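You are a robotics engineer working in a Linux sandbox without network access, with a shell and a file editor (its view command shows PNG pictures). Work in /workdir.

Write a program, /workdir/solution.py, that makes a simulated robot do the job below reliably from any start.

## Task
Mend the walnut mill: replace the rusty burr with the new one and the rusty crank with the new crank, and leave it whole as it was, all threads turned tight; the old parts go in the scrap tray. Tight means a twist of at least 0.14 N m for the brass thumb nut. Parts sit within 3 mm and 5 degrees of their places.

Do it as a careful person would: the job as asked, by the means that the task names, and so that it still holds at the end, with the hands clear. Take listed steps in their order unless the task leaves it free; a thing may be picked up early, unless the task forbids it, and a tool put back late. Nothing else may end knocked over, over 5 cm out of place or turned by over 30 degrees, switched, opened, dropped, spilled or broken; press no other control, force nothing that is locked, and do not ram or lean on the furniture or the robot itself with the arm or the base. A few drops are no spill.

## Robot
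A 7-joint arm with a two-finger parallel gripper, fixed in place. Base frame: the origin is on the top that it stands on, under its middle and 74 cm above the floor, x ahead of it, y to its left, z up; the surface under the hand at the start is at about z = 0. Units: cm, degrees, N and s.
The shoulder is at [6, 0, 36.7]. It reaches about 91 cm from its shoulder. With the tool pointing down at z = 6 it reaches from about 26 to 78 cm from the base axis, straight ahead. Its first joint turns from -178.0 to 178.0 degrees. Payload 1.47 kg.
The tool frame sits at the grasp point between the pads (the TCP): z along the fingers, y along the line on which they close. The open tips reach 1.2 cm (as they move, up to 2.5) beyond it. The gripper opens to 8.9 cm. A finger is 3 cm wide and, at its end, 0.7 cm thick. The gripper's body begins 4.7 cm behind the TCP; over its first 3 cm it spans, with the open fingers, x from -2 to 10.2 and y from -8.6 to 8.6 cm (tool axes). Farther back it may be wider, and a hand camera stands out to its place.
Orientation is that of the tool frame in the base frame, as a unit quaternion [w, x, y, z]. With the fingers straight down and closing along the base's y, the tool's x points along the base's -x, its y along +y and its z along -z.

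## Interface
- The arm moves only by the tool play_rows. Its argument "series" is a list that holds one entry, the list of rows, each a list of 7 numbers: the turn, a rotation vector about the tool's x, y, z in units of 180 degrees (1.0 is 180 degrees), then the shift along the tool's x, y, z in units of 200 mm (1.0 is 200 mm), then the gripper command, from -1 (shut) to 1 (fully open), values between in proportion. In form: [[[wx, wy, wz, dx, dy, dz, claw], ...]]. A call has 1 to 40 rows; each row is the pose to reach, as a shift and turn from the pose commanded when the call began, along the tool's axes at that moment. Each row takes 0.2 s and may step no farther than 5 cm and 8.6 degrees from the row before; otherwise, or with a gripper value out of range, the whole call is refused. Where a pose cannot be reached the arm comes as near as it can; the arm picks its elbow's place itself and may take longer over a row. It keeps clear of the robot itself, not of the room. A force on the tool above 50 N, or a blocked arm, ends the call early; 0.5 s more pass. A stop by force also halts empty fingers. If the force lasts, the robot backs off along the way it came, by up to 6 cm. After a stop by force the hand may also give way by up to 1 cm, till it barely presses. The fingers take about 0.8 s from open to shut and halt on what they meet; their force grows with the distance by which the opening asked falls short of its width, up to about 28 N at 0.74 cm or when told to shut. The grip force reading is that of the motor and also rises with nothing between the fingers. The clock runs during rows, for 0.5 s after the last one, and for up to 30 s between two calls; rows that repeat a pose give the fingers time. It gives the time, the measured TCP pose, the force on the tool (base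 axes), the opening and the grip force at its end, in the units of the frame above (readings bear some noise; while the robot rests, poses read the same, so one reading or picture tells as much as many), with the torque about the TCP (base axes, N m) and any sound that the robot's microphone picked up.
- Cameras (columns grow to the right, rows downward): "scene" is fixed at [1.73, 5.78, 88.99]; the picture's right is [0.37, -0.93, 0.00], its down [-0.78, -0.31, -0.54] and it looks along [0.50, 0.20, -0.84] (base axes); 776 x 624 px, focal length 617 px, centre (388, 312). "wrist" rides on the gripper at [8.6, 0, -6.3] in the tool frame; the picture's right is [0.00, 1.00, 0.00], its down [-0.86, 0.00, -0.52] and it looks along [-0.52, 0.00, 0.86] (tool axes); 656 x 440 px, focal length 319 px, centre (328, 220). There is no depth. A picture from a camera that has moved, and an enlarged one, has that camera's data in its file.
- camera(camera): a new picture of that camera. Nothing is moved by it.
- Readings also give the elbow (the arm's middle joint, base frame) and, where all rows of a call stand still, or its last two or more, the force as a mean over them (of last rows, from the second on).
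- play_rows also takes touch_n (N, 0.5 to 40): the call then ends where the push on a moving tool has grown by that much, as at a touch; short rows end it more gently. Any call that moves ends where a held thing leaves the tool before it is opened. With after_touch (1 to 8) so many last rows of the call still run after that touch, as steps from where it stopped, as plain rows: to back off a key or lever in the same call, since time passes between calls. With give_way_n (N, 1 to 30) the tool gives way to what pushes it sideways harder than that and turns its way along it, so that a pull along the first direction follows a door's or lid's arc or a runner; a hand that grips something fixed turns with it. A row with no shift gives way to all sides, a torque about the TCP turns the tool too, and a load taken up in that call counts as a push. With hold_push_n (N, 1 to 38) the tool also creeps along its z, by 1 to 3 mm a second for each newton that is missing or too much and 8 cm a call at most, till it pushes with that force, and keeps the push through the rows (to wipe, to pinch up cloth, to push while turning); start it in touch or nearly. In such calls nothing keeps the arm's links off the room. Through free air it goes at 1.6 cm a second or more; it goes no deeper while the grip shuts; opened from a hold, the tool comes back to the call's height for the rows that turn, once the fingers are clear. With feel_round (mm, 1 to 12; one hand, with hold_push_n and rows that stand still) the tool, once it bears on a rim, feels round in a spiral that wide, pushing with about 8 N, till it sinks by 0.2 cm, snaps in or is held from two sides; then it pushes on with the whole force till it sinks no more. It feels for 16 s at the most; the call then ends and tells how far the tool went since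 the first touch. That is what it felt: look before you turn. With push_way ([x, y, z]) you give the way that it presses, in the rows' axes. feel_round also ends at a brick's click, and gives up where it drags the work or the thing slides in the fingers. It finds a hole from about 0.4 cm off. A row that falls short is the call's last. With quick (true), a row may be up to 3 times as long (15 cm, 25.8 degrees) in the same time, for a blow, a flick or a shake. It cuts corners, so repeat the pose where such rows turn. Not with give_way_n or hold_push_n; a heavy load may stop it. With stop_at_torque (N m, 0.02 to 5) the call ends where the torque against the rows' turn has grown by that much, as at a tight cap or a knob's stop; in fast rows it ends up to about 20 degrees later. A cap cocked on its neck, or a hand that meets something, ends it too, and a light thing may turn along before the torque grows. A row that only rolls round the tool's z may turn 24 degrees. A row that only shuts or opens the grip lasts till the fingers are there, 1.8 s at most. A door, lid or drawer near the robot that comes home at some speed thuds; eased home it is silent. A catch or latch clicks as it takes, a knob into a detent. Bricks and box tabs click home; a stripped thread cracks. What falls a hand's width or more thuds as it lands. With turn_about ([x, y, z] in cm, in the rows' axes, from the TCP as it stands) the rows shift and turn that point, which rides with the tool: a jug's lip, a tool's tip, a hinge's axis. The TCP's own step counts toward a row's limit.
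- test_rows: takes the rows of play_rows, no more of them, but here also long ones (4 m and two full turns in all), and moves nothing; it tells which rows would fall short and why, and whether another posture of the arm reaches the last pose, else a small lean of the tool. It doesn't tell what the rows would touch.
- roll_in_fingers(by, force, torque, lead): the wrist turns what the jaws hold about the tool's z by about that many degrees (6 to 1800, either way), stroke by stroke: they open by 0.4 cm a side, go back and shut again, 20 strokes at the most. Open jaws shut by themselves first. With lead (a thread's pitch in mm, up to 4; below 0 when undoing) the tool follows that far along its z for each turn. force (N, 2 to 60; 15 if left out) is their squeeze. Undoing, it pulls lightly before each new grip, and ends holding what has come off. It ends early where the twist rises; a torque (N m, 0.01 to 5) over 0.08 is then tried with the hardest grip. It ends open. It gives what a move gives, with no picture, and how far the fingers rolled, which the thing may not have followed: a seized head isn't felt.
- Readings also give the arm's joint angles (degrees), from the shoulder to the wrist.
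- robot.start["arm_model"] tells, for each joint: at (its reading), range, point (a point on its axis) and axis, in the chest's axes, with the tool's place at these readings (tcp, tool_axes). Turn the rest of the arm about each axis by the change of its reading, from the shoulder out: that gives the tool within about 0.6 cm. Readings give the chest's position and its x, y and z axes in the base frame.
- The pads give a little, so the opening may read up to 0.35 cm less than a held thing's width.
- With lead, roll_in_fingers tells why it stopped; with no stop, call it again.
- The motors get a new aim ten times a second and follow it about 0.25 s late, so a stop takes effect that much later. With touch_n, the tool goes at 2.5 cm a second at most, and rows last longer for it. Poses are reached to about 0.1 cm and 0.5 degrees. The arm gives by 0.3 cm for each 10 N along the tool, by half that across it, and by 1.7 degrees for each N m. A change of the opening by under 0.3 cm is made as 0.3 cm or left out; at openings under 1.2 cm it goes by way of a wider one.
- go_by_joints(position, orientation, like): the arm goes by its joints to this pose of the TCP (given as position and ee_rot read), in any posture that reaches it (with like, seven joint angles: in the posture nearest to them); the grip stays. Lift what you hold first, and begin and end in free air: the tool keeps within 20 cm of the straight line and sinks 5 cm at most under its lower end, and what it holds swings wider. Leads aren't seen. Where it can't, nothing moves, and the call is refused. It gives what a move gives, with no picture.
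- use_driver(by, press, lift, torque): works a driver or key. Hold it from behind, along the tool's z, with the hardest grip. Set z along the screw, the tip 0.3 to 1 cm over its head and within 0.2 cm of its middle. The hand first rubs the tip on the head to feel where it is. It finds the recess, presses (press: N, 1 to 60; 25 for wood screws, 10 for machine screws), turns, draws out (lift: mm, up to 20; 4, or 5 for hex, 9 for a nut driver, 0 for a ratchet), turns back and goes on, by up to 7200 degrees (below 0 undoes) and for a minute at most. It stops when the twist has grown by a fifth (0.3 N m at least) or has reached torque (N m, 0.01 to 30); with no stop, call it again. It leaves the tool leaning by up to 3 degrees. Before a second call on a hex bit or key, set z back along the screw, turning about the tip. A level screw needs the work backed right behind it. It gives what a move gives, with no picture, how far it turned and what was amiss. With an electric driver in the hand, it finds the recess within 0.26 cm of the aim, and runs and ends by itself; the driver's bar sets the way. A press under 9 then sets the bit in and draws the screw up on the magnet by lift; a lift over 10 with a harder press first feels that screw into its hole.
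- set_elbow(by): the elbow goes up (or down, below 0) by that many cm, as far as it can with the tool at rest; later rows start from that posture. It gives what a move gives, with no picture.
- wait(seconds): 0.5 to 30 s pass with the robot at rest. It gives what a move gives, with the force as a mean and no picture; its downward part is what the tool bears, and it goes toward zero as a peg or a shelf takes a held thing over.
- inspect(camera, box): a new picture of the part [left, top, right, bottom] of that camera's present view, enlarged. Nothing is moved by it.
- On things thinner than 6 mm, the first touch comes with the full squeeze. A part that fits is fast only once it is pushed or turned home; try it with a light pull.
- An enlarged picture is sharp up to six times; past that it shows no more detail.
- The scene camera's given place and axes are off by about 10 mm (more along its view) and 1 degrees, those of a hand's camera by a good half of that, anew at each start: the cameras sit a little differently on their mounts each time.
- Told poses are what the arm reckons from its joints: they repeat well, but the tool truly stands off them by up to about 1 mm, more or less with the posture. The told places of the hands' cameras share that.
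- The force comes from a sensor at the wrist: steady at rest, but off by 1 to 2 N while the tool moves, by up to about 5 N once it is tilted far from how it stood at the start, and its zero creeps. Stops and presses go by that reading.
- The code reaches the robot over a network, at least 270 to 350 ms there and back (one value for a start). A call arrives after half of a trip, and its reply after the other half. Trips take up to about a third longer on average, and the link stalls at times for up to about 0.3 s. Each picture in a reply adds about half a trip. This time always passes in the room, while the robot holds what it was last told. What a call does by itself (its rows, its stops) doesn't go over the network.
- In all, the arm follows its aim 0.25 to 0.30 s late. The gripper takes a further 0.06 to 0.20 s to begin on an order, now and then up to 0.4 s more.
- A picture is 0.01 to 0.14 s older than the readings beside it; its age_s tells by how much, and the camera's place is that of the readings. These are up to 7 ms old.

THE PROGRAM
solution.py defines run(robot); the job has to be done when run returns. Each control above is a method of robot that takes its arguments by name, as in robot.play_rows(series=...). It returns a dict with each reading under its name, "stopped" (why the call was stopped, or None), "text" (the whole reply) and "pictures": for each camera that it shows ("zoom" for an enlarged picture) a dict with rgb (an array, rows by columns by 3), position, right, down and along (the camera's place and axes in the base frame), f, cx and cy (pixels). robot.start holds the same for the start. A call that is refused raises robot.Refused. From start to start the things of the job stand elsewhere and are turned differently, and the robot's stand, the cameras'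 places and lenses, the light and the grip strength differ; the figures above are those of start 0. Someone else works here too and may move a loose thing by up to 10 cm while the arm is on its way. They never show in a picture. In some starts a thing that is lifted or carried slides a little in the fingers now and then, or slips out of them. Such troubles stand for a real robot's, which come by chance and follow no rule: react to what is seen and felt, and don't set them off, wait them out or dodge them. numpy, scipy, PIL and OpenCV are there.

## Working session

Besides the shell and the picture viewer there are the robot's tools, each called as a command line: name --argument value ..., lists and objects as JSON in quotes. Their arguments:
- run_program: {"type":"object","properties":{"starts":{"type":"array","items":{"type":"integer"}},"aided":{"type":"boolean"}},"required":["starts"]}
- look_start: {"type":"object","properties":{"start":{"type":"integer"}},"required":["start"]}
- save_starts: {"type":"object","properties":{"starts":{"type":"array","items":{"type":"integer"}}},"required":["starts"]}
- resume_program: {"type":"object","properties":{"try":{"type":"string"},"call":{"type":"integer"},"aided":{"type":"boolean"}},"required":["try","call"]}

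Start 0 reads:
time_s: 0.0
position: [41.59, 0.43, 36.0]
ee_rot: [0.001, 0.0, 1.0, -0.001]
force: [0.0, 0.0, 0.0]
moment: [0.0, 0.0, 0.0]
finger_gap: 8.89
grasp_force: 0.1
joint angles: [77.9, -53.2, -55.7, 130.9, -41.6, 87.1, -140.8]
elbow: [5.72, -22.09, 56.61]
chest position: [0.01, 0.0, 36.69]
chest axes: [[1.0, -0.0002, 0.0], [0.0002, 1.0, 0.0], [0.0, 0.0, 1.0]]
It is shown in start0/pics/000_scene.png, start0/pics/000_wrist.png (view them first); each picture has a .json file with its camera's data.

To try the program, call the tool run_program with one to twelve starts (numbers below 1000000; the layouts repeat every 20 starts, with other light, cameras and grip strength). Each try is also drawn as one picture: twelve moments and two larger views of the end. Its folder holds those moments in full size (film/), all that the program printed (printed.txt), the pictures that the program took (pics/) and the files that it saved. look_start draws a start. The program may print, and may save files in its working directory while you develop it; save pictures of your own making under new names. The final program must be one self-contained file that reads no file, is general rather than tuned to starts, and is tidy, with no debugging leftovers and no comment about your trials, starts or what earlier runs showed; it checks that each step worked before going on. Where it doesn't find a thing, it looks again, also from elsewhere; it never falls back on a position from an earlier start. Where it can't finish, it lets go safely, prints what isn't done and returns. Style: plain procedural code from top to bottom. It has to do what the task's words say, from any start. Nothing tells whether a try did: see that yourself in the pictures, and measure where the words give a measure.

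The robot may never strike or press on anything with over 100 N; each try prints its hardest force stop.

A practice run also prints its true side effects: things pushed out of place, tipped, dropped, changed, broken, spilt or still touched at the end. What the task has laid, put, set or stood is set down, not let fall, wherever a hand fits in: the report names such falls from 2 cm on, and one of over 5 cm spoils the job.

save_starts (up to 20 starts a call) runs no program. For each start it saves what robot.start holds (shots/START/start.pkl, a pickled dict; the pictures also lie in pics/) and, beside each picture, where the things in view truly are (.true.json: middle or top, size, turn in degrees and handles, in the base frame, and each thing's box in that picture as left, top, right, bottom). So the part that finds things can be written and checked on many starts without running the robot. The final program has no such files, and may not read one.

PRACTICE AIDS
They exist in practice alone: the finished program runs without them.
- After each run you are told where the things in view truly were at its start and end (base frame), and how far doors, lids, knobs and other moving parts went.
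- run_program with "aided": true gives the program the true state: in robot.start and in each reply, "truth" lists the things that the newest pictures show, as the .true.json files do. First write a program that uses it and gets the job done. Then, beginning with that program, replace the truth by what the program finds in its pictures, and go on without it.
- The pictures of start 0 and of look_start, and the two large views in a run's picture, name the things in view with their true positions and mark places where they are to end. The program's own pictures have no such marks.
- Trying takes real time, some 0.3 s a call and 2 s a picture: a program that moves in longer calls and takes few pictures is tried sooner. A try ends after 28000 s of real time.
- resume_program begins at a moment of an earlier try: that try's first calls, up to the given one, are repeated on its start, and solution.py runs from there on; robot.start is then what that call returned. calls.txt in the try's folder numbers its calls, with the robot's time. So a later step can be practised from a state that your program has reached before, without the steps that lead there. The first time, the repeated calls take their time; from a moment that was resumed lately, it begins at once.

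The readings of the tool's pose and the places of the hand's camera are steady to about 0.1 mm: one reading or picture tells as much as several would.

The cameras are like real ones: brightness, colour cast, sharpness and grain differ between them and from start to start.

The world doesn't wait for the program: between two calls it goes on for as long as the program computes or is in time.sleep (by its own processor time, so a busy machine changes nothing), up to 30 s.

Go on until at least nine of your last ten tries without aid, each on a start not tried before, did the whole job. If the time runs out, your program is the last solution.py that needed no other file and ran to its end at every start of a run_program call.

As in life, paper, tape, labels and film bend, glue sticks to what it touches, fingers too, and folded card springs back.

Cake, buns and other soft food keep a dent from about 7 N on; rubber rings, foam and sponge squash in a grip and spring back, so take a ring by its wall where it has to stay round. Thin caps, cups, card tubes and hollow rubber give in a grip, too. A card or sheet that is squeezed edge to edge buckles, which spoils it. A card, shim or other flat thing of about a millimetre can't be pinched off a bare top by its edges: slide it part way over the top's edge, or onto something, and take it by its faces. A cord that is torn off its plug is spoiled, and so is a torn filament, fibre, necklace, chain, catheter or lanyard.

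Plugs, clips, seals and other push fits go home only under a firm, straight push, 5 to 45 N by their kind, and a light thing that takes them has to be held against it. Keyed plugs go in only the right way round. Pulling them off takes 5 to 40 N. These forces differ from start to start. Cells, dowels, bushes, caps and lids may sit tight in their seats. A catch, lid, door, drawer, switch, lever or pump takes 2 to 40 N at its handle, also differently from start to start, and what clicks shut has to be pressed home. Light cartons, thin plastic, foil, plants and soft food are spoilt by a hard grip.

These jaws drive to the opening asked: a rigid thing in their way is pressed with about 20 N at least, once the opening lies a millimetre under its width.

```bash
cd /workdir; ls -laR . | head -50; cat start0/pics/*.json
```

```text
.:
total 16
drwxr-xr-x  4 agent agent 4096 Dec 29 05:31 .
drwxr-xr-x 22 root  root  4096 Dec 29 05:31 ..
drwxr-xr-x  2 agent agent 4096 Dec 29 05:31 pics
drwxr-xr-x  3 agent agent 4096 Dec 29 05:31 start0

./pics:
total 8
drwxr-xr-x 2 agent agent 4096 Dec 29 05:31 .
drwxr-xr-x 4 agent agent 4096 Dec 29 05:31 ..

./start0:
total 12
drwxr-xr-x 3 agent agent 4096 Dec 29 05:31 .
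drwxr-xr-x 4 agent agent 4096 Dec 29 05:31 ..
drwxr-xr-x 2 agent agent 4096 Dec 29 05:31 pics

./start0/pics:
total 1068
drwxr-xr-x 2 agent agent   4096 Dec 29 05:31 .
drwxr-xr-x 3 agent agent   4096 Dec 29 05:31 ..
-rw-r--r-- 1 agent agent    192 Jan  1  1970 000_scene.json
-rw-r--r-- 1 agent agent 658170 Jan  1  1970 000_scene.png
-rw-r--r-- 1 agent agent    188 Jan  1  1970 000_wrist.json
-rw-r--r-- 1 agent agent 414479 Jan  1  1970 000_wrist.png
{"position": [1.73, 5.78, 88.99], "right": [0.3709, -0.9287, 0.0], "down": [-0.7829, -0.3126, -0.5379], "along": [0.4996, 0.1995, -0.843], "f": 617.2, "cx": 388.0, "cy": 312.0, "age_s": 0.029}{"position": [33.02, 0.4, 42.25], "right": [0.0002, 1.0, -0.0022], "down": [0.855, 0.0009, 0.5187], "along": [0.5187, -0.002, -0.855], "f": 319.4, "cx": 328.0, "cy": 220.0, "age_s": 0.051}
```

View /workdir/start0/pics/000_scene.png

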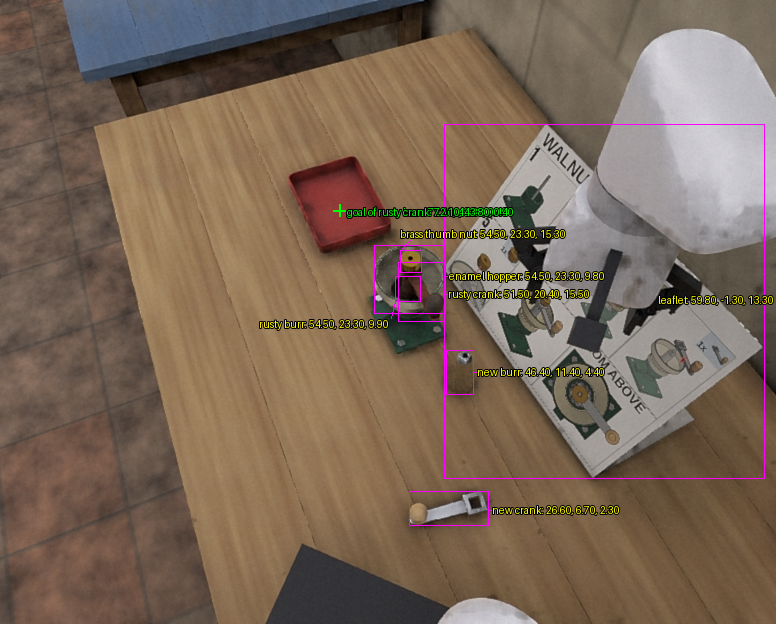

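View /workdir/start0/pics/000_wrist.png

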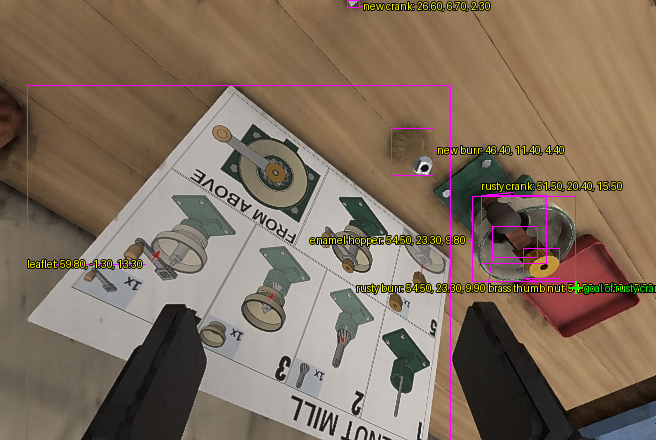

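save_starts --starts '[0,1,2,3,4,5,6,7,8,9,10,11,12,13,14,15,16,17,18,19]'

```text
shots/0: start.pkl, pics/000_scene.true.json, pics/000_wrist.true.json
shots/1: start.pkl, pics/000_scene.true.json, pics/000_wrist.true.json
shots/2: start.pkl, pics/000_scene.true.json, pics/000_wrist.true.json
shots/3: start.pkl, pics/000_scene.true.json, pics/000_wrist.true.json
shots/4: start.pkl, pics/000_scene.true.json, pics/000_wrist.true.json
shots/5: start.pkl, pics/000_scene.true.json, pics/000_wrist.true.json
shots/6: start.pkl, pics/000_scene.true.json, pics/000_wrist.true.json
shots/7: start.pkl, pics/000_scene.true.json, pics/000_wrist.true.json
shots/8: start.pkl, pics/000_scene.true.json, pics/000_wrist.true.json
shots/9: start.pkl, pics/000_scene.true.json, pics/000_wrist.true.json
shots/10: start.pkl, pics/000_scene.true.json, pics/000_wrist.true.json
shots/11: start.pkl, pics/000_scene.true.json, pics/000_wrist.true.json
shots/12: start.pkl, pics/000_scene.true.json, pics/000_wrist.true.json
shots/13: start.pkl, pics/000_scene.true.json, pics/000_wrist.true.json
shots/14: start.pkl, pics/000_scene.true.json, pics/000_wrist.true.json
shots/15: start.pkl, pics/000_scene.true.json, pics/000_wrist.true.json
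shots/16: start.pkl, pics/000_scene.true.json, pics/000_wrist.true.json
shots/17: start.pkl, pics/000_scene.true.json, pics/000_wrist.true.json
shots/18: start.pkl, pics/000_scene.true.json, pics/000_wrist.true.json
shots/19: start.pkl, pics/000_scene.true.json, pics/000_wrist.true.json
```

```bash
cd /workdir; ls -R shots | head -40; ls pics | head; cat shots/0/*.true.json; nproc; free -g; python3 -V; pip list 2>/dev/null
```

```text
shots:
0
1
10
11
12
13
14
15
16
17
18
19
2
3
4
5
6
7
8
9

shots/0:
pics
start.pkl

shots/0/pics:
000_scene.json
000_scene.png
000_scene.true.json
000_wrist.json
000_wrist.png
000_wrist.true.json

shots/1:
pics
start.pkl

shots/1/pics:
000_scene.json
2
               total        used        free      shared  buff/cache   available
Mem:               3           0           3           0           0           3
Swap:              0           0           0
Python 3.13.15cat: 'shots/0/*.true.json': No such file or directory
```

```bash
cd /workdir; cat shots/0/pics/000_scene.true.json; echo; cat shots/0/pics/000_wrist.true.json; echo; python3 -c "
import pickle
d=pickle.load(open('shots/0/start.pkl','rb'))
for k,v in d.items():
    if k!='pictures': print(k, v)
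for k,v in d['pictures'].items():
    print(k,{a:(b if a!='rgb' else b.shape) for a,b in v.items()})
import numpy,scipy,cv2,PIL
print(numpy.__version__,scipy.__version__,cv2.__version__,PIL.__version__)
"; python3 -c "import matplotlib" ; python3 -c "import torch"; python3 -c "import sklearn"; python3 -c "import numba"; which gcc
```

```text
{"time_s": 0.0, "things": [{"name": "new burr", "centre": [46.4, 11.4, 4.4], "size": [4.4, 4.2, 8.7], "yaw": -16.0, "tilt": 0, "foot_top_z": [0.0, 8.7], "box": [446, 350, 473, 394]}, {"name": "enamel hopper", "centre": [54.5, 23.3, 9.8], "size": [10.7, 10.7, 5.6], "yaw": -135.0, "tilt": 0, "foot_top_z": [7.0, 12.6], "box": [374, 245, 445, 313]}, {"name": "new crank", "centre": [26.6, 6.7, 2.3], "size": [10.9, 2.8, 4.5], "yaw": 126.0, "tilt": 0, "foot_top_z": [0.0, 4.5], "box": [409, 491, 488, 525]}, {"name": "brass thumb nut", "centre": [54.5, 23.3, 15.3], "size": [3.0, 3.0, 1.9], "yaw": -135.0, "tilt": 0, "foot_top_z": [14.4, 16.3], "box": [400, 250, 421, 272]}, {"name": "rusty burr", "centre": [54.5, 23.3, 9.9], "size": [4.4, 4.2, 8.7], "yaw": -135.0, "tilt": 0, "foot_top_z": [5.5, 14.2], "box": [395, 276, 420, 301]}, {"name": "rusty crank", "centre": [51.5, 20.4, 15.5], "size": [10.9, 2.8, 4.5], "yaw": -135.0, "tilt": 2, "foot_top_z": [13.0, 17.9], "box": [398, 262, 444, 321]}, {"name": "scrap", "top": [72.1, 43.8, 0.4], "size": [18.4, 13.4], "yaw": -135.0}, {"name": "leaflet", "centre": [59.8, -1.3, 13.3], "size": [42.0, 19.3, 26.5], "yaw": -130.0, "tilt": 0, "foot_top_z": [0.0, 26.5], "box": [444, 124, 764, 478]}]}
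{"time_s": 0.0, "things": [{"name": "new burr", "centre": [46.4, 11.4, 4.4], "size": [4.4, 4.2, 8.7], "yaw": -16.0, "tilt": 0, "foot_top_z": [0.0, 8.7], "box": [391, 128, 433, 175]}, {"name": "enamel hopper", "centre": [54.5, 23.3, 9.8], "size": [10.7, 10.7, 5.6], "yaw": -135.0, "tilt": 0, "foot_top_z": [7.0, 12.6], "box": [472, 196, 575, 281]}, {"name": "new crank", "centre": [26.6, 6.7, 2.3], "size": [10.9, 2.8, 4.5], "yaw": 126.0, "tilt": 0, "foot_top_z": [0.0, 4.5], "box": [347, 0, 359, 7]}, {"name": "brass thumb nut", "centre": [54.5, 23.3, 15.3], "size": [3.0, 3.0, 1.9], "yaw": -135.0, "tilt": 0, "foot_top_z": [14.4, 16.3], "box": [523, 248, 559, 278]}, {"name": "rusty burr", "centre": [54.5, 23.3, 9.9], "size": [4.4, 4.2, 8.7], "yaw": -135.0, "tilt": 0, "foot_top_z": [5.5, 14.2], "box": [492, 226, 537, 257]}, {"name": "rusty crank", "centre": [51.5, 20.4, 15.5], "size": [10.9, 2.8, 4.5], "yaw": -135.0, "tilt": 2, "foot_top_z": [13.0, 17.9], "box": [481, 195, 546, 263]}, {"name": "scrap", "top": [72.1, 43.8, 0.4], "size": [18.4, 13.4], "yaw": -135.0}, {"name": "leaflet", "centre": [59.8, -1.3, 13.3], "size": [42.0, 19.3, 26.5], "yaw": -130.0, "tilt": 0, "foot_top_z": [0.0, 26.5], "box": [27, 85, 450, 440]}]}
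stopped None
text time_s: 0.0
position: [41.59, 0.43, 36.0]
ee_rot: [0.001, 0.0, 1.0, -0.001]
force: [0.0, 0.0, 0.0]
moment: [0.0, 0.0, 0.0]
finger_gap: 8.89
grasp_force: 0.1
joint angles: [77.9, -53.2, -55.7, 130.9, -41.6, 87.1, -140.8]
elbow: [5.72, -22.09, 56.61]
chest position: [0.01, 0.0, 36.69]
chest axes: [[1.0, -0.0002, 0.0], [0.0002, 1.0, 0.0], [0.0, 0.0, 1.0]]
time_s 0.0
position [41.59, 0.43, 36.0]
ee_rot [0.001, 0.0, 1.0, -0.001]
force [0.0, 0.0, 0.0]
moment [0.0, 0.0, 0.0]
finger_gap 8.89
grasp_force 0.1
joint angles [77.9, -53.2, -55.7, 130.9, -41.6, 87.1, -140.8]
elbow [5.72, -22.09, 56.61]
chest position [0.01, 0.0, 36.69]
chest axes [[1.0, -0.0002, 0.0], [0.0002, 1.0, 0.0], [0.0, 0.0, 1.0]]
arm_model {'at': [77.9, -53.24, -55.72, 130.86, -41.64, 87.13, -140.83], 'range': [[-175.0, 175.0], [-116.0, 118.0], [-175.0, 175.0], [-3.0, 181.0], [-175.0, 175.0], [-95.0, 178.0], [-175.0, 175.0]], 'point': [[6.0, 0.0, 0.0], [6.0, 0.0, 0.0], [1.08, -22.95, 17.54], [5.69, -22.13, 19.91], [35.68, -4.33, 23.98], [35.68, -4.33, 23.98], [41.59, 0.45, 14.28]], 'axis': [[0.0, 0.0, 1.0], [-0.9778, 0.2097, 0.0], [-0.168, -0.7834, 0.5984], [-0.447, 0.6016, 0.6621], [0.7744, 0.6307, -0.0503], [-0.6316, 0.7753, -0.0021], [0.0011, -0.0018, -1.0]], 'slides': [False, False, False, False, False, False, False], 'tcp': [41.6, 0.43, -0.7], 'tool_axes': [[-1.0, 0.0001, -0.0011], [0.0001, 1.0, -0.0018], [0.0011, -0.0018, -1.0]]}
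scene {'position': array([ 1.73,  5.78, 88.99]), 'right': array([ 0.3709, -0.9287,  0.    ]), 'down': array([-0.7829, -0.3126, -0.5379]), 'along': array([ 0.4996,  0.1995, -0.843 ]), 'f': 617.2, 'cx': 388.0, 'cy': 312.0, 'age_s': 0.029, 'rgb': (624, 776, 3)}
wrist {'position': array([33.02,  0.4 , 42.25]), 'right': array([ 2.0e-04,  1.0e+00, -2.2e-03]), 'down': array([0.855 , 0.0009, 0.5187]), 'along': array([ 0.5187, -0.002 , -0.855 ]), 'f': 319.4, 'cx': 328.0, 'cy': 220.0, 'age_s': 0.051, 'rgb': (440, 656, 3)}
2.3.5 1.16.1 4.12.0 12.3.0Traceback (most recent call last):
  File "<string>", line 1, in <module>
    import matplotlib
ModuleNotFoundError: No module named 'matplotlib'
Traceback (most recent call last):
  File "<string>", line 1, in <module>
    import torch
ModuleNotFoundError: No module named 'torch'
Traceback (most recent call last):
  File "<string>", line 1, in <module>
    import sklearn
ModuleNotFoundError: No module named 'sklearn'
Traceback (most recent call last):
  File "<string>", line 1, in <module>
    import numba
ModuleNotFoundError: No module named 'numba'
which: no gcc in (/usr/local/sbin:/usr/local/bin:/usr/sbin:/usr/bin:/sbin:/bin)
```

```bash
cd /workdir; mkdir -p dev; cat > dev/mont.py <<'E'
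import sys,json,numpy as np
from PIL import Image,ImageDraw
def montage(files,out,cols=2,scale=1.0,labels=None):
    ims=[Image.open(f).convert('RGB') if isinstance(f,str) else Image.fromarray(f) for f in files]
    ims=[i.resize((int(i.width*scale),int(i.height*scale)),Image.LANCZOS) for i in ims]
    w=max(i.width for i in ims);h=max(i.height for i in ims)
    rows=(len(ims)+cols-1)//cols
    M=Image.new('RGB',(w*cols,h*rows))
    for k,i in enumerate(ims):
        M.paste(i,((k%cols)*w,(k//cols)*h))
        if labels: ImageDraw.Draw(M).text(((k%cols)*w+3,(k//cols)*h+3),str(labels[k]),fill=(255,255,0))
    M.save(out)
if __name__=='__main__':
    montage(sys.argv[4:],sys.argv[1],int(sys.argv[2]),float(sys.argv[3]),[f[-28:] for f in sys.argv[4:]])
E
python3 dev/mont.py dev/m0.png 4 0.6 shots/{0..11}/pics/000_scene.png; python3 dev/mont.py dev/m1.png 4 0.6 shots/{12..19}/pics/000_scene.png
python3 - <<'E'
import json,pickle
for s in range(20):
    t=json.load(open(f'shots/{s}/pics/000_scene.true.json'))['things']
    d=pickle.load(open(f'shots/{s}/start.pkl','rb'))
    print(s,d['position'],d['ee_rot'],d['pictures']['scene']['position'],d['pictures']['scene']['f'],d['pictures']['wrist']['f'],d['joint angles'])
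    for x in sorted(t,key=lambda x:x['name']): print('    ',x['name'],x.get('centre',x.get('top')),x['size'],x['yaw'],x.get('tilt'),x.get('foot_top_z'))
E
```

```text
0 [41.59, 0.43, 36.0] [0.001, 0.0, 1.0, -0.001] [ 1.73  5.78 88.99] 617.2 319.4 [77.9, -53.2, -55.7, 130.9, -41.6, 87.1, -140.8]
     brass thumb nut [54.5, 23.3, 15.3] [3.0, 3.0, 1.9] -135.0 0 [14.4, 16.3]
     enamel hopper [54.5, 23.3, 9.8] [10.7, 10.7, 5.6] -135.0 0 [7.0, 12.6]
     leaflet [59.8, -1.3, 13.3] [42.0, 19.3, 26.5] -130.0 0 [0.0, 26.5]
     new burr [46.4, 11.4, 4.4] [4.4, 4.2, 8.7] -16.0 0 [0.0, 8.7]
     new crank [26.6, 6.7, 2.3] [10.9, 2.8, 4.5] 126.0 0 [0.0, 4.5]
     rusty burr [54.5, 23.3, 9.9] [4.4, 4.2, 8.7] -135.0 0 [5.5, 14.2]
     rusty crank [51.5, 20.4, 15.5] [10.9, 2.8, 4.5] -135.0 2 [13.0, 17.9]
     scrap [72.1, 43.8, 0.4] [18.4, 13.4] -135.0 None None
1 [15.01, 46.28, 34.29] [0.0, 0.0, 1.0, -0.001] [ 82.8  105.73  62.77] 686.1 319.4 [71.8, -0.1, 7.2, 114.4, 0.0, 65.8, -101.0]
     brass thumb nut [43.8, 33.9, 15.3] [3.0, 3.0, 1.9] -135.0 0 [14.4, 16.3]
     enamel hopper [43.8, 33.9, 9.8] [10.7, 10.7, 5.6] -135.0 0 [7.0, 12.6]
     new burr [41.1, 18.9, 4.4] [4.4, 4.2, 8.7] 86.0 0 [0.0, 8.7]
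     new crank [28.0, 38.7, 2.3] [10.9, 2.8, 4.5] -68.0 0 [0.0, 4.5]
     rusty burr [43.8, 33.9, 9.9] [4.4, 4.2, 8.7] -135.0 0 [5.5, 14.2]
     rusty crank [40.9, 31.0, 15.5] [10.9, 2.8, 4.5] -135.0 2 [13.0, 17.9]
     scrap [61.5, 54.4, 0.4] [18.4, 13.4] -135.0 None None
2 [35.54, 39.41, 34.59] [0.0, 0.0, 1.0, 0.0] [62.92 85.53 82.95] 668.2 319.4 [47.3, 3.7, 6.0, 109.6, -0.4, 66.8, -126.6]
     brass thumb nut [50.9, 26.9, 15.3] [3.0, 3.0, 1.9] -135.0 0 [14.4, 16.3]
     enamel hopper [50.9, 26.9, 9.8] [10.7, 10.7, 5.6] -135.0 0 [7.0, 12.6]
     new burr [40.0, 4.8, 4.4] [4.4, 4.2, 8.7] -51.0 0 [0.0, 8.7]
     new crank [28.8, 16.5, 2.3] [10.9, 2.8, 4.5] -30.0 0 [0.0, 4.5]
     rusty burr [50.9, 26.9, 9.9] [4.4, 4.2, 8.7] -135.0 0 [5.5, 14.2]
     rusty crank [48.0, 24.0, 15.5] [10.9, 2.8, 4.5] -135.0 2 [13.0, 17.9]
     scrap [68.6, 47.4, 0.4] [18.4, 13.4] -135.0 None None
3 [-9.84, 44.39, 33.31] [0.0, 0.0, 1.0, 0.0] [-16.58 112.68 117.08] 857.2 319.4 [104.1, 0.1, 5.5, 115.8, 0.0, 64.0, -70.4]
     brass thumb nut [17.0, 45.0, 15.3] [3.0, 3.0, 1.9] -90.0 0 [14.4, 16.3]
     enamel hopper [17.0, 45.0, 9.8] [10.7, 10.7, 5.6] -90.0 0 [7.0, 12.6]
     new burr [30.5, 23.1, 4.4] [4.4, 4.2, 8.7] 180.0 0 [0.0, 8.7]
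     new crank [8.8, 46.7, 2.3] [10.9, 2.8, 4.5] 93.0 0 [0.0, 4.5]
     rusty burr [17.0, 45.0, 9.9] [4.4, 4.2, 8.7] -90.0 0 [5.5, 14.2]
     rusty crank [17.0, 40.9, 15.5] [10.9, 2.8, 4.5] -90.0 2 [13.0, 17.9]
     scrap [15.0, 72.0, 0.4] [18.4, 13.4] -90.0 None None
4 [43.93, -14.59, 34.91] [-0.001, -0.002, 1.0, 0.0] [91.75 93.38 62.82] 650.0 319.4 [-107.7, -49.0, 65.8, 123.3, 43.7, 84.2, 122.1]
     brass thumb nut [54.5, 23.3, 15.3] [3.0, 3.0, 1.9] -135.0 0 [14.4, 16.3]
     clay flower pot [41.7, -41.7, 4.9] [11.4, 10.8, 9.8] -135.0 0 [0.0, 9.8]
     enamel hopper [54.5, 23.3, 9.8] [10.7, 10.7, 5.6] -135.0 0 [7.0, 12.6]
     leaflet [63.8, -7.4, 13.3] [42.0, 19.3, 26.5] -137.0 0 [0.0, 26.5]
     new burr [44.7, 6.9, 4.4] [4.4, 4.2, 8.7] 135.0 0 [0.0, 8.7]
     new crank [54.2, 10.5, 2.3] [10.9, 2.8, 4.5] 102.0 0 [0.0, 4.5]
     rusty burr [54.5, 23.3, 9.9] [4.4, 4.2, 8.7] -135.0 0 [5.5, 14.2]
     rusty crank [51.5, 20.4, 15.5] [10.9, 2.8, 4.5] -135.0 2 [13.0, 17.9]
     scrap [72.1, 43.8, 0.4] [18.4, 13.4] -135.0 None None
5 [36.68, 10.35, 43.17] [0.0, 0.0, 1.0, 0.0] [66.47 85.48 85.13] 650.5 319.4 [71.2, -40.6, -36.2, 126.5, -22.6, 88.3, -137.1]
     brass thumb nut [50.9, 19.8, 15.3] [3.0, 3.0, 1.9] -135.0 0 [14.4, 16.3]
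     enamel hopper [50.9, 19.8, 9.8] [10.7, 10.7, 5.6] -135.0 0 [7.0, 12.6]
     new burr [36.4, 30.1, 4.4] [4.4, 4.2, 8.7] -112.0 0 [0.0, 8.7]
     new crank [48.0, 1.8, 2.3] [10.9, 2.8, 4.5] -109.0 0 [0.0, 4.5]
     rusty burr [50.9, 19.8, 9.9] [4.4, 4.2, 8.7] -135.0 0 [5.5, 14.2]
     rusty crank [48.0, 16.9, 15.5] [10.9, 2.8, 4.5] -135.0 2 [13.0, 17.9]
     scrap [68.6, 40.3, 0.4] [18.4, 13.4] -135.0 None None
6 [40.99, 34.21, 37.15] [0.0, 0.0, 1.0, 0.0] [63.79 80.49 86.27] 734.5 319.4 [37.2, 2.4, 7.4, 106.8, -0.3, 70.8, -135.4]
     brass thumb nut [43.8, 19.8, 15.3] [3.0, 3.0, 1.9] -135.0 0 [14.4, 16.3]
     enamel hopper [43.8, 19.8, 9.8] [10.7, 10.7, 5.6] -135.0 0 [7.0, 12.6]
     new burr [51.1, 12.7, 4.4] [4.4, 4.2, 8.7] 113.0 0 [0.0, 8.7]
     new crank [30.3, 12.9, 2.3] [10.9, 2.8, 4.5] 82.0 0 [0.0, 4.5]
     rusty burr [43.8, 19.8, 9.9] [4.4, 4.2, 8.7] -135.0 0 [5.5, 14.2]
     rusty crank [40.9, 16.9, 15.5] [10.9, 2.8, 4.5] -135.0 2 [13.0, 17.9]
     scrap [61.5, 40.3, 0.4] [18.4, 13.4] -135.0 None None
     scrap tray [61.5, 40.3, 1.4] [19.0, 14.0, 2.8] -135.0 0 [0.0, 2.8]
7 [35.97, 2.15, 41.94] [0.0, 0.001, 1.0, -0.001] [-9.04  3.81 77.21] 751.8 319.4 [73.2, -56.3, -41.6, 130.2, -33.9, 96.8, -137.4]
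     brass thumb nut [54.4, 23.3, 15.3] [3.0, 3.0, 1.9] -135.0 0 [14.4, 16.3]
     enamel hopper [54.4, 23.3, 9.8] [10.7, 10.7, 5.6] -135.0 0 [7.0, 12.6]
     new burr [25.7, 19.3, 4.4] [4.4, 4.2, 8.7] -32.0 0 [0.0, 8.7]
     new crank [60.7, 11.8, 2.3] [10.9, 2.8, 4.5] -15.0 0 [0.0, 4.5]
     rusty burr [54.4, 23.3, 9.9] [4.4, 4.2, 8.7] -135.0 0 [5.5, 14.2]
     rusty crank [51.5, 20.4, 15.5] [10.9, 2.8, 4.5] -135.0 2 [13.0, 17.9]
     scrap [72.1, 43.8, 0.4] [18.4, 13.4] -135.0 None None
8 [41.19, -22.83, 33.58] [0.0, 0.0, 1.0, 0.0] [98.37 30.32 82.11] 670.3 319.4 [-35.2, -9.7, 2.1, 126.0, 0.4, 63.7, 146.7]
     brass thumb nut [50.0, -7.0, 15.3] [3.0, 3.0, 1.9] -180.0 0 [14.4, 16.3]
     enamel hopper [50.0, -7.0, 9.8] [10.7, 10.7, 5.6] 180.0 0 [7.0, 12.6]
     leaflet [41.1, -41.0, 13.3] [42.0, 19.3, 26.5] 175.0 0 [0.0, 26.5]
     new burr [21.7, -2.9, 4.4] [4.4, 4.2, 8.7] -40.0 0 [0.0, 8.7]
     new crank [29.4, -5.5, 2.3] [10.9, 2.8, 4.5] 80.0 0 [0.0, 4.5]
     rusty burr [50.0, -7.0, 9.9] [4.4, 4.2, 8.7] 180.0 0 [5.5, 14.2]
     rusty crank [45.9, -7.0, 15.5] [10.9, 2.8, 4.5] -180.0 2 [13.0, 17.9]
     scrap [77.0, -5.0, 0.4] [18.4, 13.4] 180.0 None None
9 [46.08, -4.12, 34.29] [0.0, 0.0, 1.0, 0.0] [ 63.7  109.23 107.57] 857.2 319.4 [81.0, 61.5, -115.1, 123.4, 52.9, 92.8, 130.2]
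     brass thumb nut [43.8, 26.9, 15.3] [3.0, 3.0, 1.9] -135.0 0 [14.4, 16.3]
     enamel hopper [43.8, 26.9, 9.8] [10.7, 10.7, 5.6] -135.0 0 [7.0, 12.6]
     leaflet [66.2, 10.6, 13.3] [42.0, 19.3, 26.5] -138.0 0 [0.0, 26.5]
     new burr [43.3, 11.7, 4.4] [4.4, 4.2, 8.7] 47.0 0 [0.0, 8.7]
     new crank [33.3, 3.4, 2.3] [10.9, 2.8, 4.5] -113.0 0 [0.0, 4.5]
     rusty burr [43.8, 26.9, 9.9] [4.4, 4.2, 8.7] -135.0 0 [5.5, 14.2]
     rusty crank [40.9, 24.0, 15.5] [10.9, 2.8, 4.5] -135.0 2 [13.0, 17.9]
     scrap [61.5, 47.4, 0.4] [18.4, 13.4] -135.0 None None
10 [37.16, 8.44, 39.26] [0.0, -0.001, 1.0, -0.001] [ 32.68 102.14 120.73] 857.2 319.4 [70.1, -43.3, -39.8, 132.9, -26.3, 83.7, -138.2]
     brass thumb nut [40.3, 16.3, 15.3] [3.0, 3.0, 1.9] -135.0 0 [14.4, 16.3]
     enamel hopper [40.3, 16.3, 9.8] [10.7, 10.7, 5.6] -135.0 0 [7.0, 12.6]
     leaflet [62.0, -10.8, 13.3] [42.0, 19.3, 26.5] -132.0 0 [0.0, 26.5]
     new burr [25.5, 28.1, 4.4] [4.4, 4.2, 8.7] 120.0 0 [0.0, 8.7]
     new crank [31.1, -1.5, 2.3] [10.9, 2.8, 4.5] -172.0 0 [0.0, 4.5]
     rusty burr [40.3, 16.3, 9.9] [4.4, 4.2, 8.7] -135.0 0 [5.5, 14.2]
     rusty crank [37.4, 13.3, 15.5] [10.9, 2.8, 4.5] -135.0 2 [13.0, 17.9]
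     scrap [58.0, 36.8, 0.4] [18.4, 13.4] -135.0 None None
11 [40.61, -13.3, 34.14] [0.001, 0.0, 1.0, 0.0] [58.   87.77 82.85] 739.9 319.4 [-43.4, -21.0, 20.0, 134.2, 7.7, 65.8, 152.2]
     brass thumb nut [43.8, 19.8, 15.3] [3.0, 3.0, 1.9] -135.0 0 [14.4, 16.3]
     clay flower pot [31.1, -45.3, 4.9] [11.4, 10.8, 9.8] -135.0 0 [0.0, 9.8]
     enamel hopper [43.8, 19.8, 9.8] [10.7, 10.7, 5.6] -135.0 0 [7.0, 12.6]
     leaflet [64.9, -0.4, 13.3] [42.0, 19.3, 26.5] -138.0 0 [0.0, 26.5]
     new burr [52.6, 11.1, 4.4] [4.4, 4.2, 8.7] 114.0 0 [0.0, 8.7]
     new crank [22.4, 10.0, 2.3] [10.9, 2.8, 4.5] 105.0 0 [0.0, 4.5]
     rusty burr [43.8, 19.8, 9.9] [4.4, 4.2, 8.7] -135.0 0 [5.5, 14.2]
     rusty crank [40.9, 16.9, 15.5] [10.9, 2.8, 4.5] -135.0 2 [13.0, 17.9]
     scrap [61.5, 40.3, 0.4] [18.4, 13.4] -135.0 None None
12 [49.06, 0.12, 41.78] [0.0, 0.001, 1.0, 0.0] [-15.42   4.26  77.21] 773.9 319.4 [87.4, -37.2, -65.7, 110.0, -33.4, 87.8, -151.5]
     brass thumb nut [47.4, 16.3, 15.3] [3.0, 3.0, 1.9] -135.0 0 [14.4, 16.3]
     enamel hopper [47.4, 16.3, 9.8] [10.7, 10.7, 5.6] -135.0 0 [7.0, 12.6]
     leaflet [70.5, -7.2, 13.3] [42.0, 19.3, 26.5] -129.0 0 [0.0, 26.5]
     new burr [40.7, 1.2, 4.4] [4.4, 4.2, 8.7] 120.0 0 [0.0, 8.7]
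     new crank [30.1, 22.9, 2.3] [10.9, 2.8, 4.5] -36.0 0 [0.0, 4.5]
     rusty burr [47.4, 16.3, 9.9] [4.4, 4.2, 8.7] -135.0 0 [5.5, 14.2]
     rusty crank [44.5, 13.3, 15.5] [10.9, 2.8, 4.5] -135.0 2 [13.0, 17.9]
     scrap [65.1, 36.8, 0.4] [18.4, 13.4] -135.0 None None
13 [38.69, -5.44, 37.03] [0.001, 0.001, 1.0, 0.001] [-22.71  13.06 119.01] 857.2 319.4 [68.2, -60.2, -51.7, 132.8, -43.0, 93.1, -147.0]
     brass thumb nut [50.9, 26.9, 15.3] [3.0, 3.0, 1.9] -135.0 0 [14.4, 16.3]
     enamel hopper [50.9, 26.9, 9.8] [10.7, 10.7, 5.6] -135.0 0 [7.0, 12.6]
     leaflet [68.3, -1.8, 13.3] [42.0, 19.3, 26.5] -129.0 0 [0.0, 26.5]
     new burr [26.5, 3.2, 4.4] [4.4, 4.2, 8.7] 119.0 0 [0.0, 8.7]
     new crank [48.3, 3.1, 2.3] [10.9, 2.8, 4.5] -143.0 0 [0.0, 4.5]
     rusty burr [50.9, 26.9, 9.9] [4.4, 4.2, 8.7] -135.0 0 [5.5, 14.2]
     rusty crank [48.0, 24.0, 15.5] [10.9, 2.8, 4.5] -135.0 2 [13.0, 17.9]
     scrap [68.6, 47.4, 0.4] [18.4, 13.4] -135.0 None None
14 [42.19, 32.82, 34.94] [0.0, 0.0, 1.0, 0.001] [66.21 92.76 76.32] 702.6 319.4 [35.4, 2.8, 6.9, 110.0, -0.3, 67.2, -137.6]
     brass thumb nut [47.4, 23.3, 15.3] [3.0, 3.0, 1.9] -135.0 0 [14.4, 16.3]
     enamel hopper [47.4, 23.3, 9.8] [10.7, 10.7, 5.6] -135.0 0 [7.0, 12.6]
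     new burr [51.8, 9.5, 4.4] [4.4, 4.2, 8.7] -16.0 0 [0.0, 8.7]
     new crank [34.1, 6.5, 2.3] [10.9, 2.8, 4.5] 81.0 0 [0.0, 4.5]
     rusty burr [47.4, 23.3, 9.9] [4.4, 4.2, 8.7] -135.0 0 [5.5, 14.2]
     rusty crank [44.5, 20.4, 15.5] [10.9, 2.8, 4.5] -135.0 2 [13.0, 17.9]
     scrap [65.1, 43.8, 0.4] [18.4, 13.4] -135.0 None None
     scrap tray [65.1, 43.8, 1.4] [19.0, 14.0, 2.8] -135.0 0 [0.0, 2.8]
15 [35.02, 7.18, 42.37] [0.0, 0.0, 1.0, 0.0] [ 37.23 101.71  62.93] 714.5 319.4 [70.7, -48.6, -36.5, 130.7, -26.5, 91.5, -136.1]
     brass thumb nut [43.8, 26.9, 15.3] [3.0, 3.0, 1.9] -135.0 0 [14.4, 16.3]
     enamel hopper [43.8, 26.9, 9.8] [10.7, 10.7, 5.6] -135.0 0 [7.0, 12.6]
     new burr [45.2, 10.0, 4.4] [4.4, 4.2, 8.7] 116.0 0 [0.0, 8.7]
     new crank [32.6, 18.7, 2.3] [10.9, 2.8, 4.5] -41.0 0 [0.0, 4.5]
     rusty burr [43.8, 26.9, 9.9] [4.4, 4.2, 8.7] -135.0 0 [5.5, 14.2]
     rusty crank [40.9, 24.0, 15.5] [10.9, 2.8, 4.5] -135.0 2 [13.0, 17.9]
     scrap [61.5, 47.4, 0.4] [18.4, 13.4] -135.0 None None
16 [41.9, 10.51, 37.04] [0.001, 0.0, 1.0, 0.0] [116.89   7.88  65.67] 733.0 319.4 [88.7, -42.5, -55.4, 127.5, -34.3, 81.6, -132.7]
     brass thumb nut [50.0, 27.0, 15.3] [3.0, 3.0, 1.9] 0.0 0 [14.4, 16.3]
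     enamel hopper [50.0, 27.0, 9.8] [10.7, 10.7, 5.6] 0.0 0 [7.0, 12.6]
     new burr [74.6, 16.1, 4.4] [4.4, 4.2, 8.7] 176.0 0 [0.0, 8.7]
     new crank [38.7, 25.9, 2.3] [10.9, 2.8, 4.5] -106.0 0 [0.0, 4.5]
     rusty burr [50.0, 27.0, 9.9] [4.4, 4.2, 8.7] 0.0 0 [5.5, 14.2]
     rusty crank [54.1, 27.0, 15.5] [10.9, 2.8, 4.5] 0.0 2 [13.0, 17.9]
     scrap [23.0, 25.0, 0.4] [18.4, 13.4] 0.0 None None
     scrap tray [23.0, 25.0, 1.4] [19.0, 14.0, 2.8] 0.0 0 [0.0, 2.8]
17 [35.1, 10.66, 43.18] [0.001, 0.002, 1.0, 0.001] [98.41 31.45 88.04] 722.7 319.4 [66.3, -41.2, -31.5, 128.8, -20.1, 88.0, -137.6]
     brass thumb nut [55.0, -12.0, 15.3] [3.0, 3.0, 1.9] -180.0 0 [14.4, 16.3]
     enamel hopper [55.0, -12.0, 9.8] [10.7, 10.7, 5.6] 180.0 0 [7.0, 12.6]
     new burr [66.4, -15.7, 4.4] [4.4, 4.2, 8.7] -163.0 0 [0.0, 8.7]
     new crank [30.6, -1.5, 2.3] [10.9, 2.8, 4.5] 45.0 0 [0.0, 4.5]
     rusty burr [55.0, -12.0, 9.9] [4.4, 4.2, 8.7] 180.0 0 [5.5, 14.2]
     rusty crank [50.9, -12.0, 15.5] [10.9, 2.8, 4.5] -180.0 2 [13.0, 17.9]
     scrap [82.0, -10.0, 0.4] [18.4, 13.4] 180.0 None None
18 [38.93, 4.04, 40.13] [0.0, 0.0, 1.0, 0.0] [ 30.53 144.49  93.61] 857.2 319.4 [74.9, -49.4, -46.3, 129.3, -33.3, 89.6, -139.1]
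     brass thumb nut [47.4, 30.4, 15.3] [3.0, 3.0, 1.9] -135.0 0 [14.4, 16.3]
     enamel hopper [47.4, 30.4, 9.8] [10.7, 10.7, 5.6] -135.0 0 [7.0, 12.6]
     leaflet [59.5, 0.3, 13.3] [42.0, 19.3, 26.5] -119.0 0 [0.0, 26.5]
     new burr [38.7, 13.8, 4.4] [4.4, 4.2, 8.7] 80.0 0 [0.0, 8.7]
     new crank [25.3, 35.9, 2.3] [10.9, 2.8, 4.5] -69.0 0 [0.0, 4.5]
     rusty burr [47.4, 30.4, 9.9] [4.4, 4.2, 8.7] -135.0 0 [5.5, 14.2]
     rusty crank [44.5, 27.5, 15.5] [10.9, 2.8, 4.5] -135.0 2 [13.0, 17.9]
     scrap [65.1, 50.9, 0.4] [18.4, 13.4] -135.0 None None
19 [45.94, 5.65, 32.98] [0.0, 0.001, 1.0, 0.0] [-14.75  -3.12  63.77] 662.8 319.4 [89.0, -41.5, -66.4, 127.1, -38.7, 76.1, -139.8]
     brass thumb nut [47.4, 23.3, 15.3] [3.0, 3.0, 1.9] -135.0 0 [14.4, 16.3]
     enamel hopper [47.4, 23.3, 9.8] [10.7, 10.7, 5.6] -135.0 0 [7.0, 12.6]
     leaflet [75.8, 6.5, 13.3] [42.0, 19.3, 26.5] -128.0 0 [0.0, 26.5]
     new burr [33.8, 38.2, 4.4] [4.4, 4.2, 8.7] 51.0 0 [0.0, 8.7]
     new crank [56.7, 16.4, 2.3] [10.9, 2.8, 4.5] -151.0 0 [0.0, 4.5]
     rusty burr [47.4, 23.3, 9.9] [4.4, 4.2, 8.7] -135.0 0 [5.5, 14.2]
     rusty crank [44.5, 20.4, 15.5] [10.9, 2.8, 4.5] -135.0 2 [13.0, 17.9]
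     scrap [65.1, 43.8, 0.4] [18.4, 13.4] -135.0 None None
```

View /workdir/dev/m0.png

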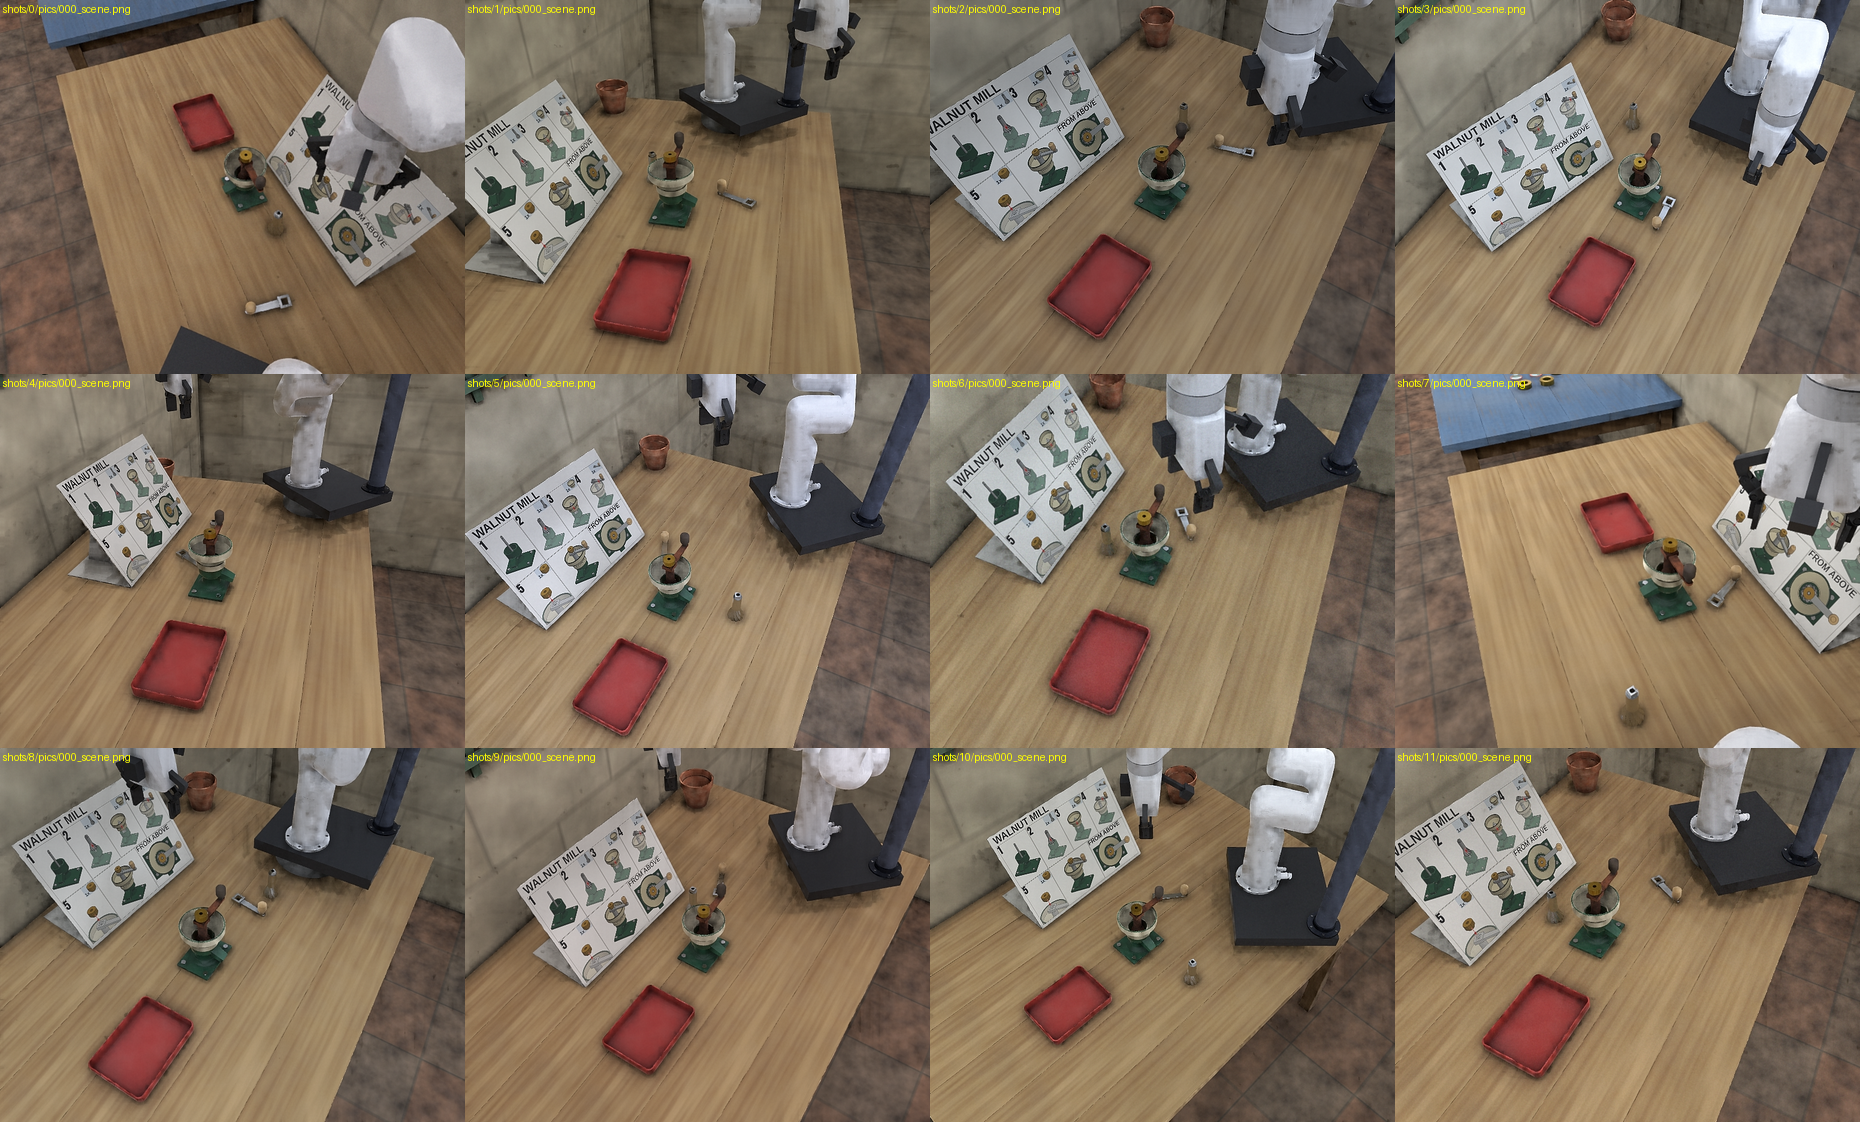

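View /workdir/dev/m1.png

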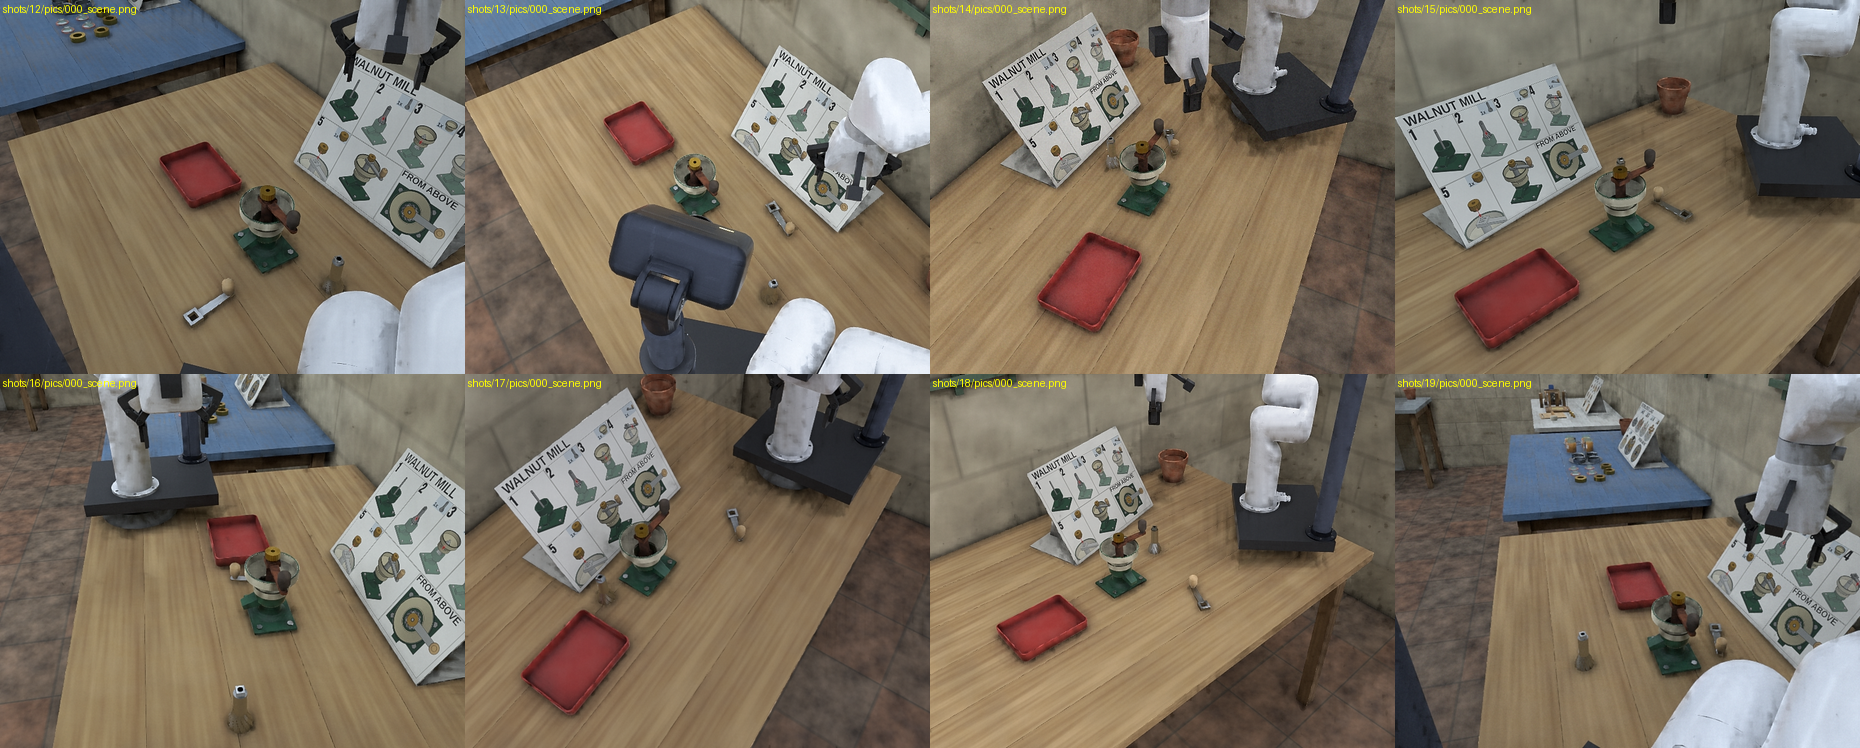

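```bash
cd /workdir; cat > solution.py <<'E'
import numpy as np
def run(robot):
    r=robot.inspect(camera='scene',box=[0,100,350,420]); print(r['text']); print({k:v for k,v in r['pictures']['zoom'].items() if k!='rgb'}, r['pictures']['zoom']['rgb'].shape)
    r=robot.inspect(camera='scene',box=[0,150,170,290])
    r=robot.inspect(camera='scene',box=[160,110,330,250])
    r=robot.inspect(camera='scene',box=[30,270,200,410])
    r=robot.inspect(camera='scene',box=[190,210,360,350])
    r=robot.inspect(camera='scene',box=[310,260,450,430])
    r=robot.inspect(camera='scene',box=[410,290,520,380])
    print(dir(robot))
E
```

```text
(no output)
```

run_program --starts '[15]'

```text
start 15: the program ran to its end; ended at 4 s after 7 calls; force stops 0; side effects: none; picture: runs/002_start15/film.png
truly, at the start (base frame, cm): new burr middle [45.2, 10.0, 4.4], turned 116.0 degrees; enamel hopper middle [43.8, 26.9, 9.8], turned -135.0 degrees; new crank middle [32.6, 18.7, 2.3], turned -41.0 degrees; brass thumb nut middle [43.8, 26.9, 15.3], turned -135.0 degrees; rusty burr middle [43.8, 26.9, 9.9], turned -135.0 degrees; rusty crank middle [40.9, 24.0, 15.5], turned -135.0 degrees; scrap top [61.5, 47.4, 0.4], turned -135.0 degrees
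truly, at the end (base frame, cm): new burr middle [45.2, 10.0, 4.4], turned 116.0 degrees; enamel hopper middle [43.8, 26.9, 9.8], turned -135.0 degrees; new crank middle [32.6, 18.7, 2.3], turned -41.0 degrees; brass thumb nut middle [43.8, 26.9, 15.3], turned -135.0 degrees; rusty burr middle [43.8, 26.9, 9.9], turned -135.0 degrees; rusty crank middle [40.9, 24.0, 15.5], turned -135.0 degrees; scrap top [61.5, 47.4, 0.4], turned -135.0 degrees
1.95 times; it has an f, cx and cy of its own
{'position': array([ 37.23, 101.71,  62.93]), 'right': array([-0.9978, -0.0656,  0.    ]), 'down': array([-0.0374,  0.5695, -0.8211]), 'along': array([ 0.0538, -0.8194, -0.5707]), 'f': 1393.2, 'cx': 756.6, 'cy': 413.4, 'age_s': 0.085} (624, 776, 3)
['Refused', '__class__', '__delattr__', '__dict__', '__dir__', '__doc__', '__eq__', '__firstlineno__', '__format__', '__ge__', '__getattr__', '__getattribute__', '__getstate__', '__gt__', '__hash__', '__init__', '__init_subclass__', '__le__', '__lt__', '__module__', '__ne__', '__new__', '__reduce__', '__reduce_ex__', '__repr__', '__setattr__', '__sizeof__', '__static_attributes__', '__str__', '__subclasshook__', '__weakref__', '_answer', '_n', 'start']
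```

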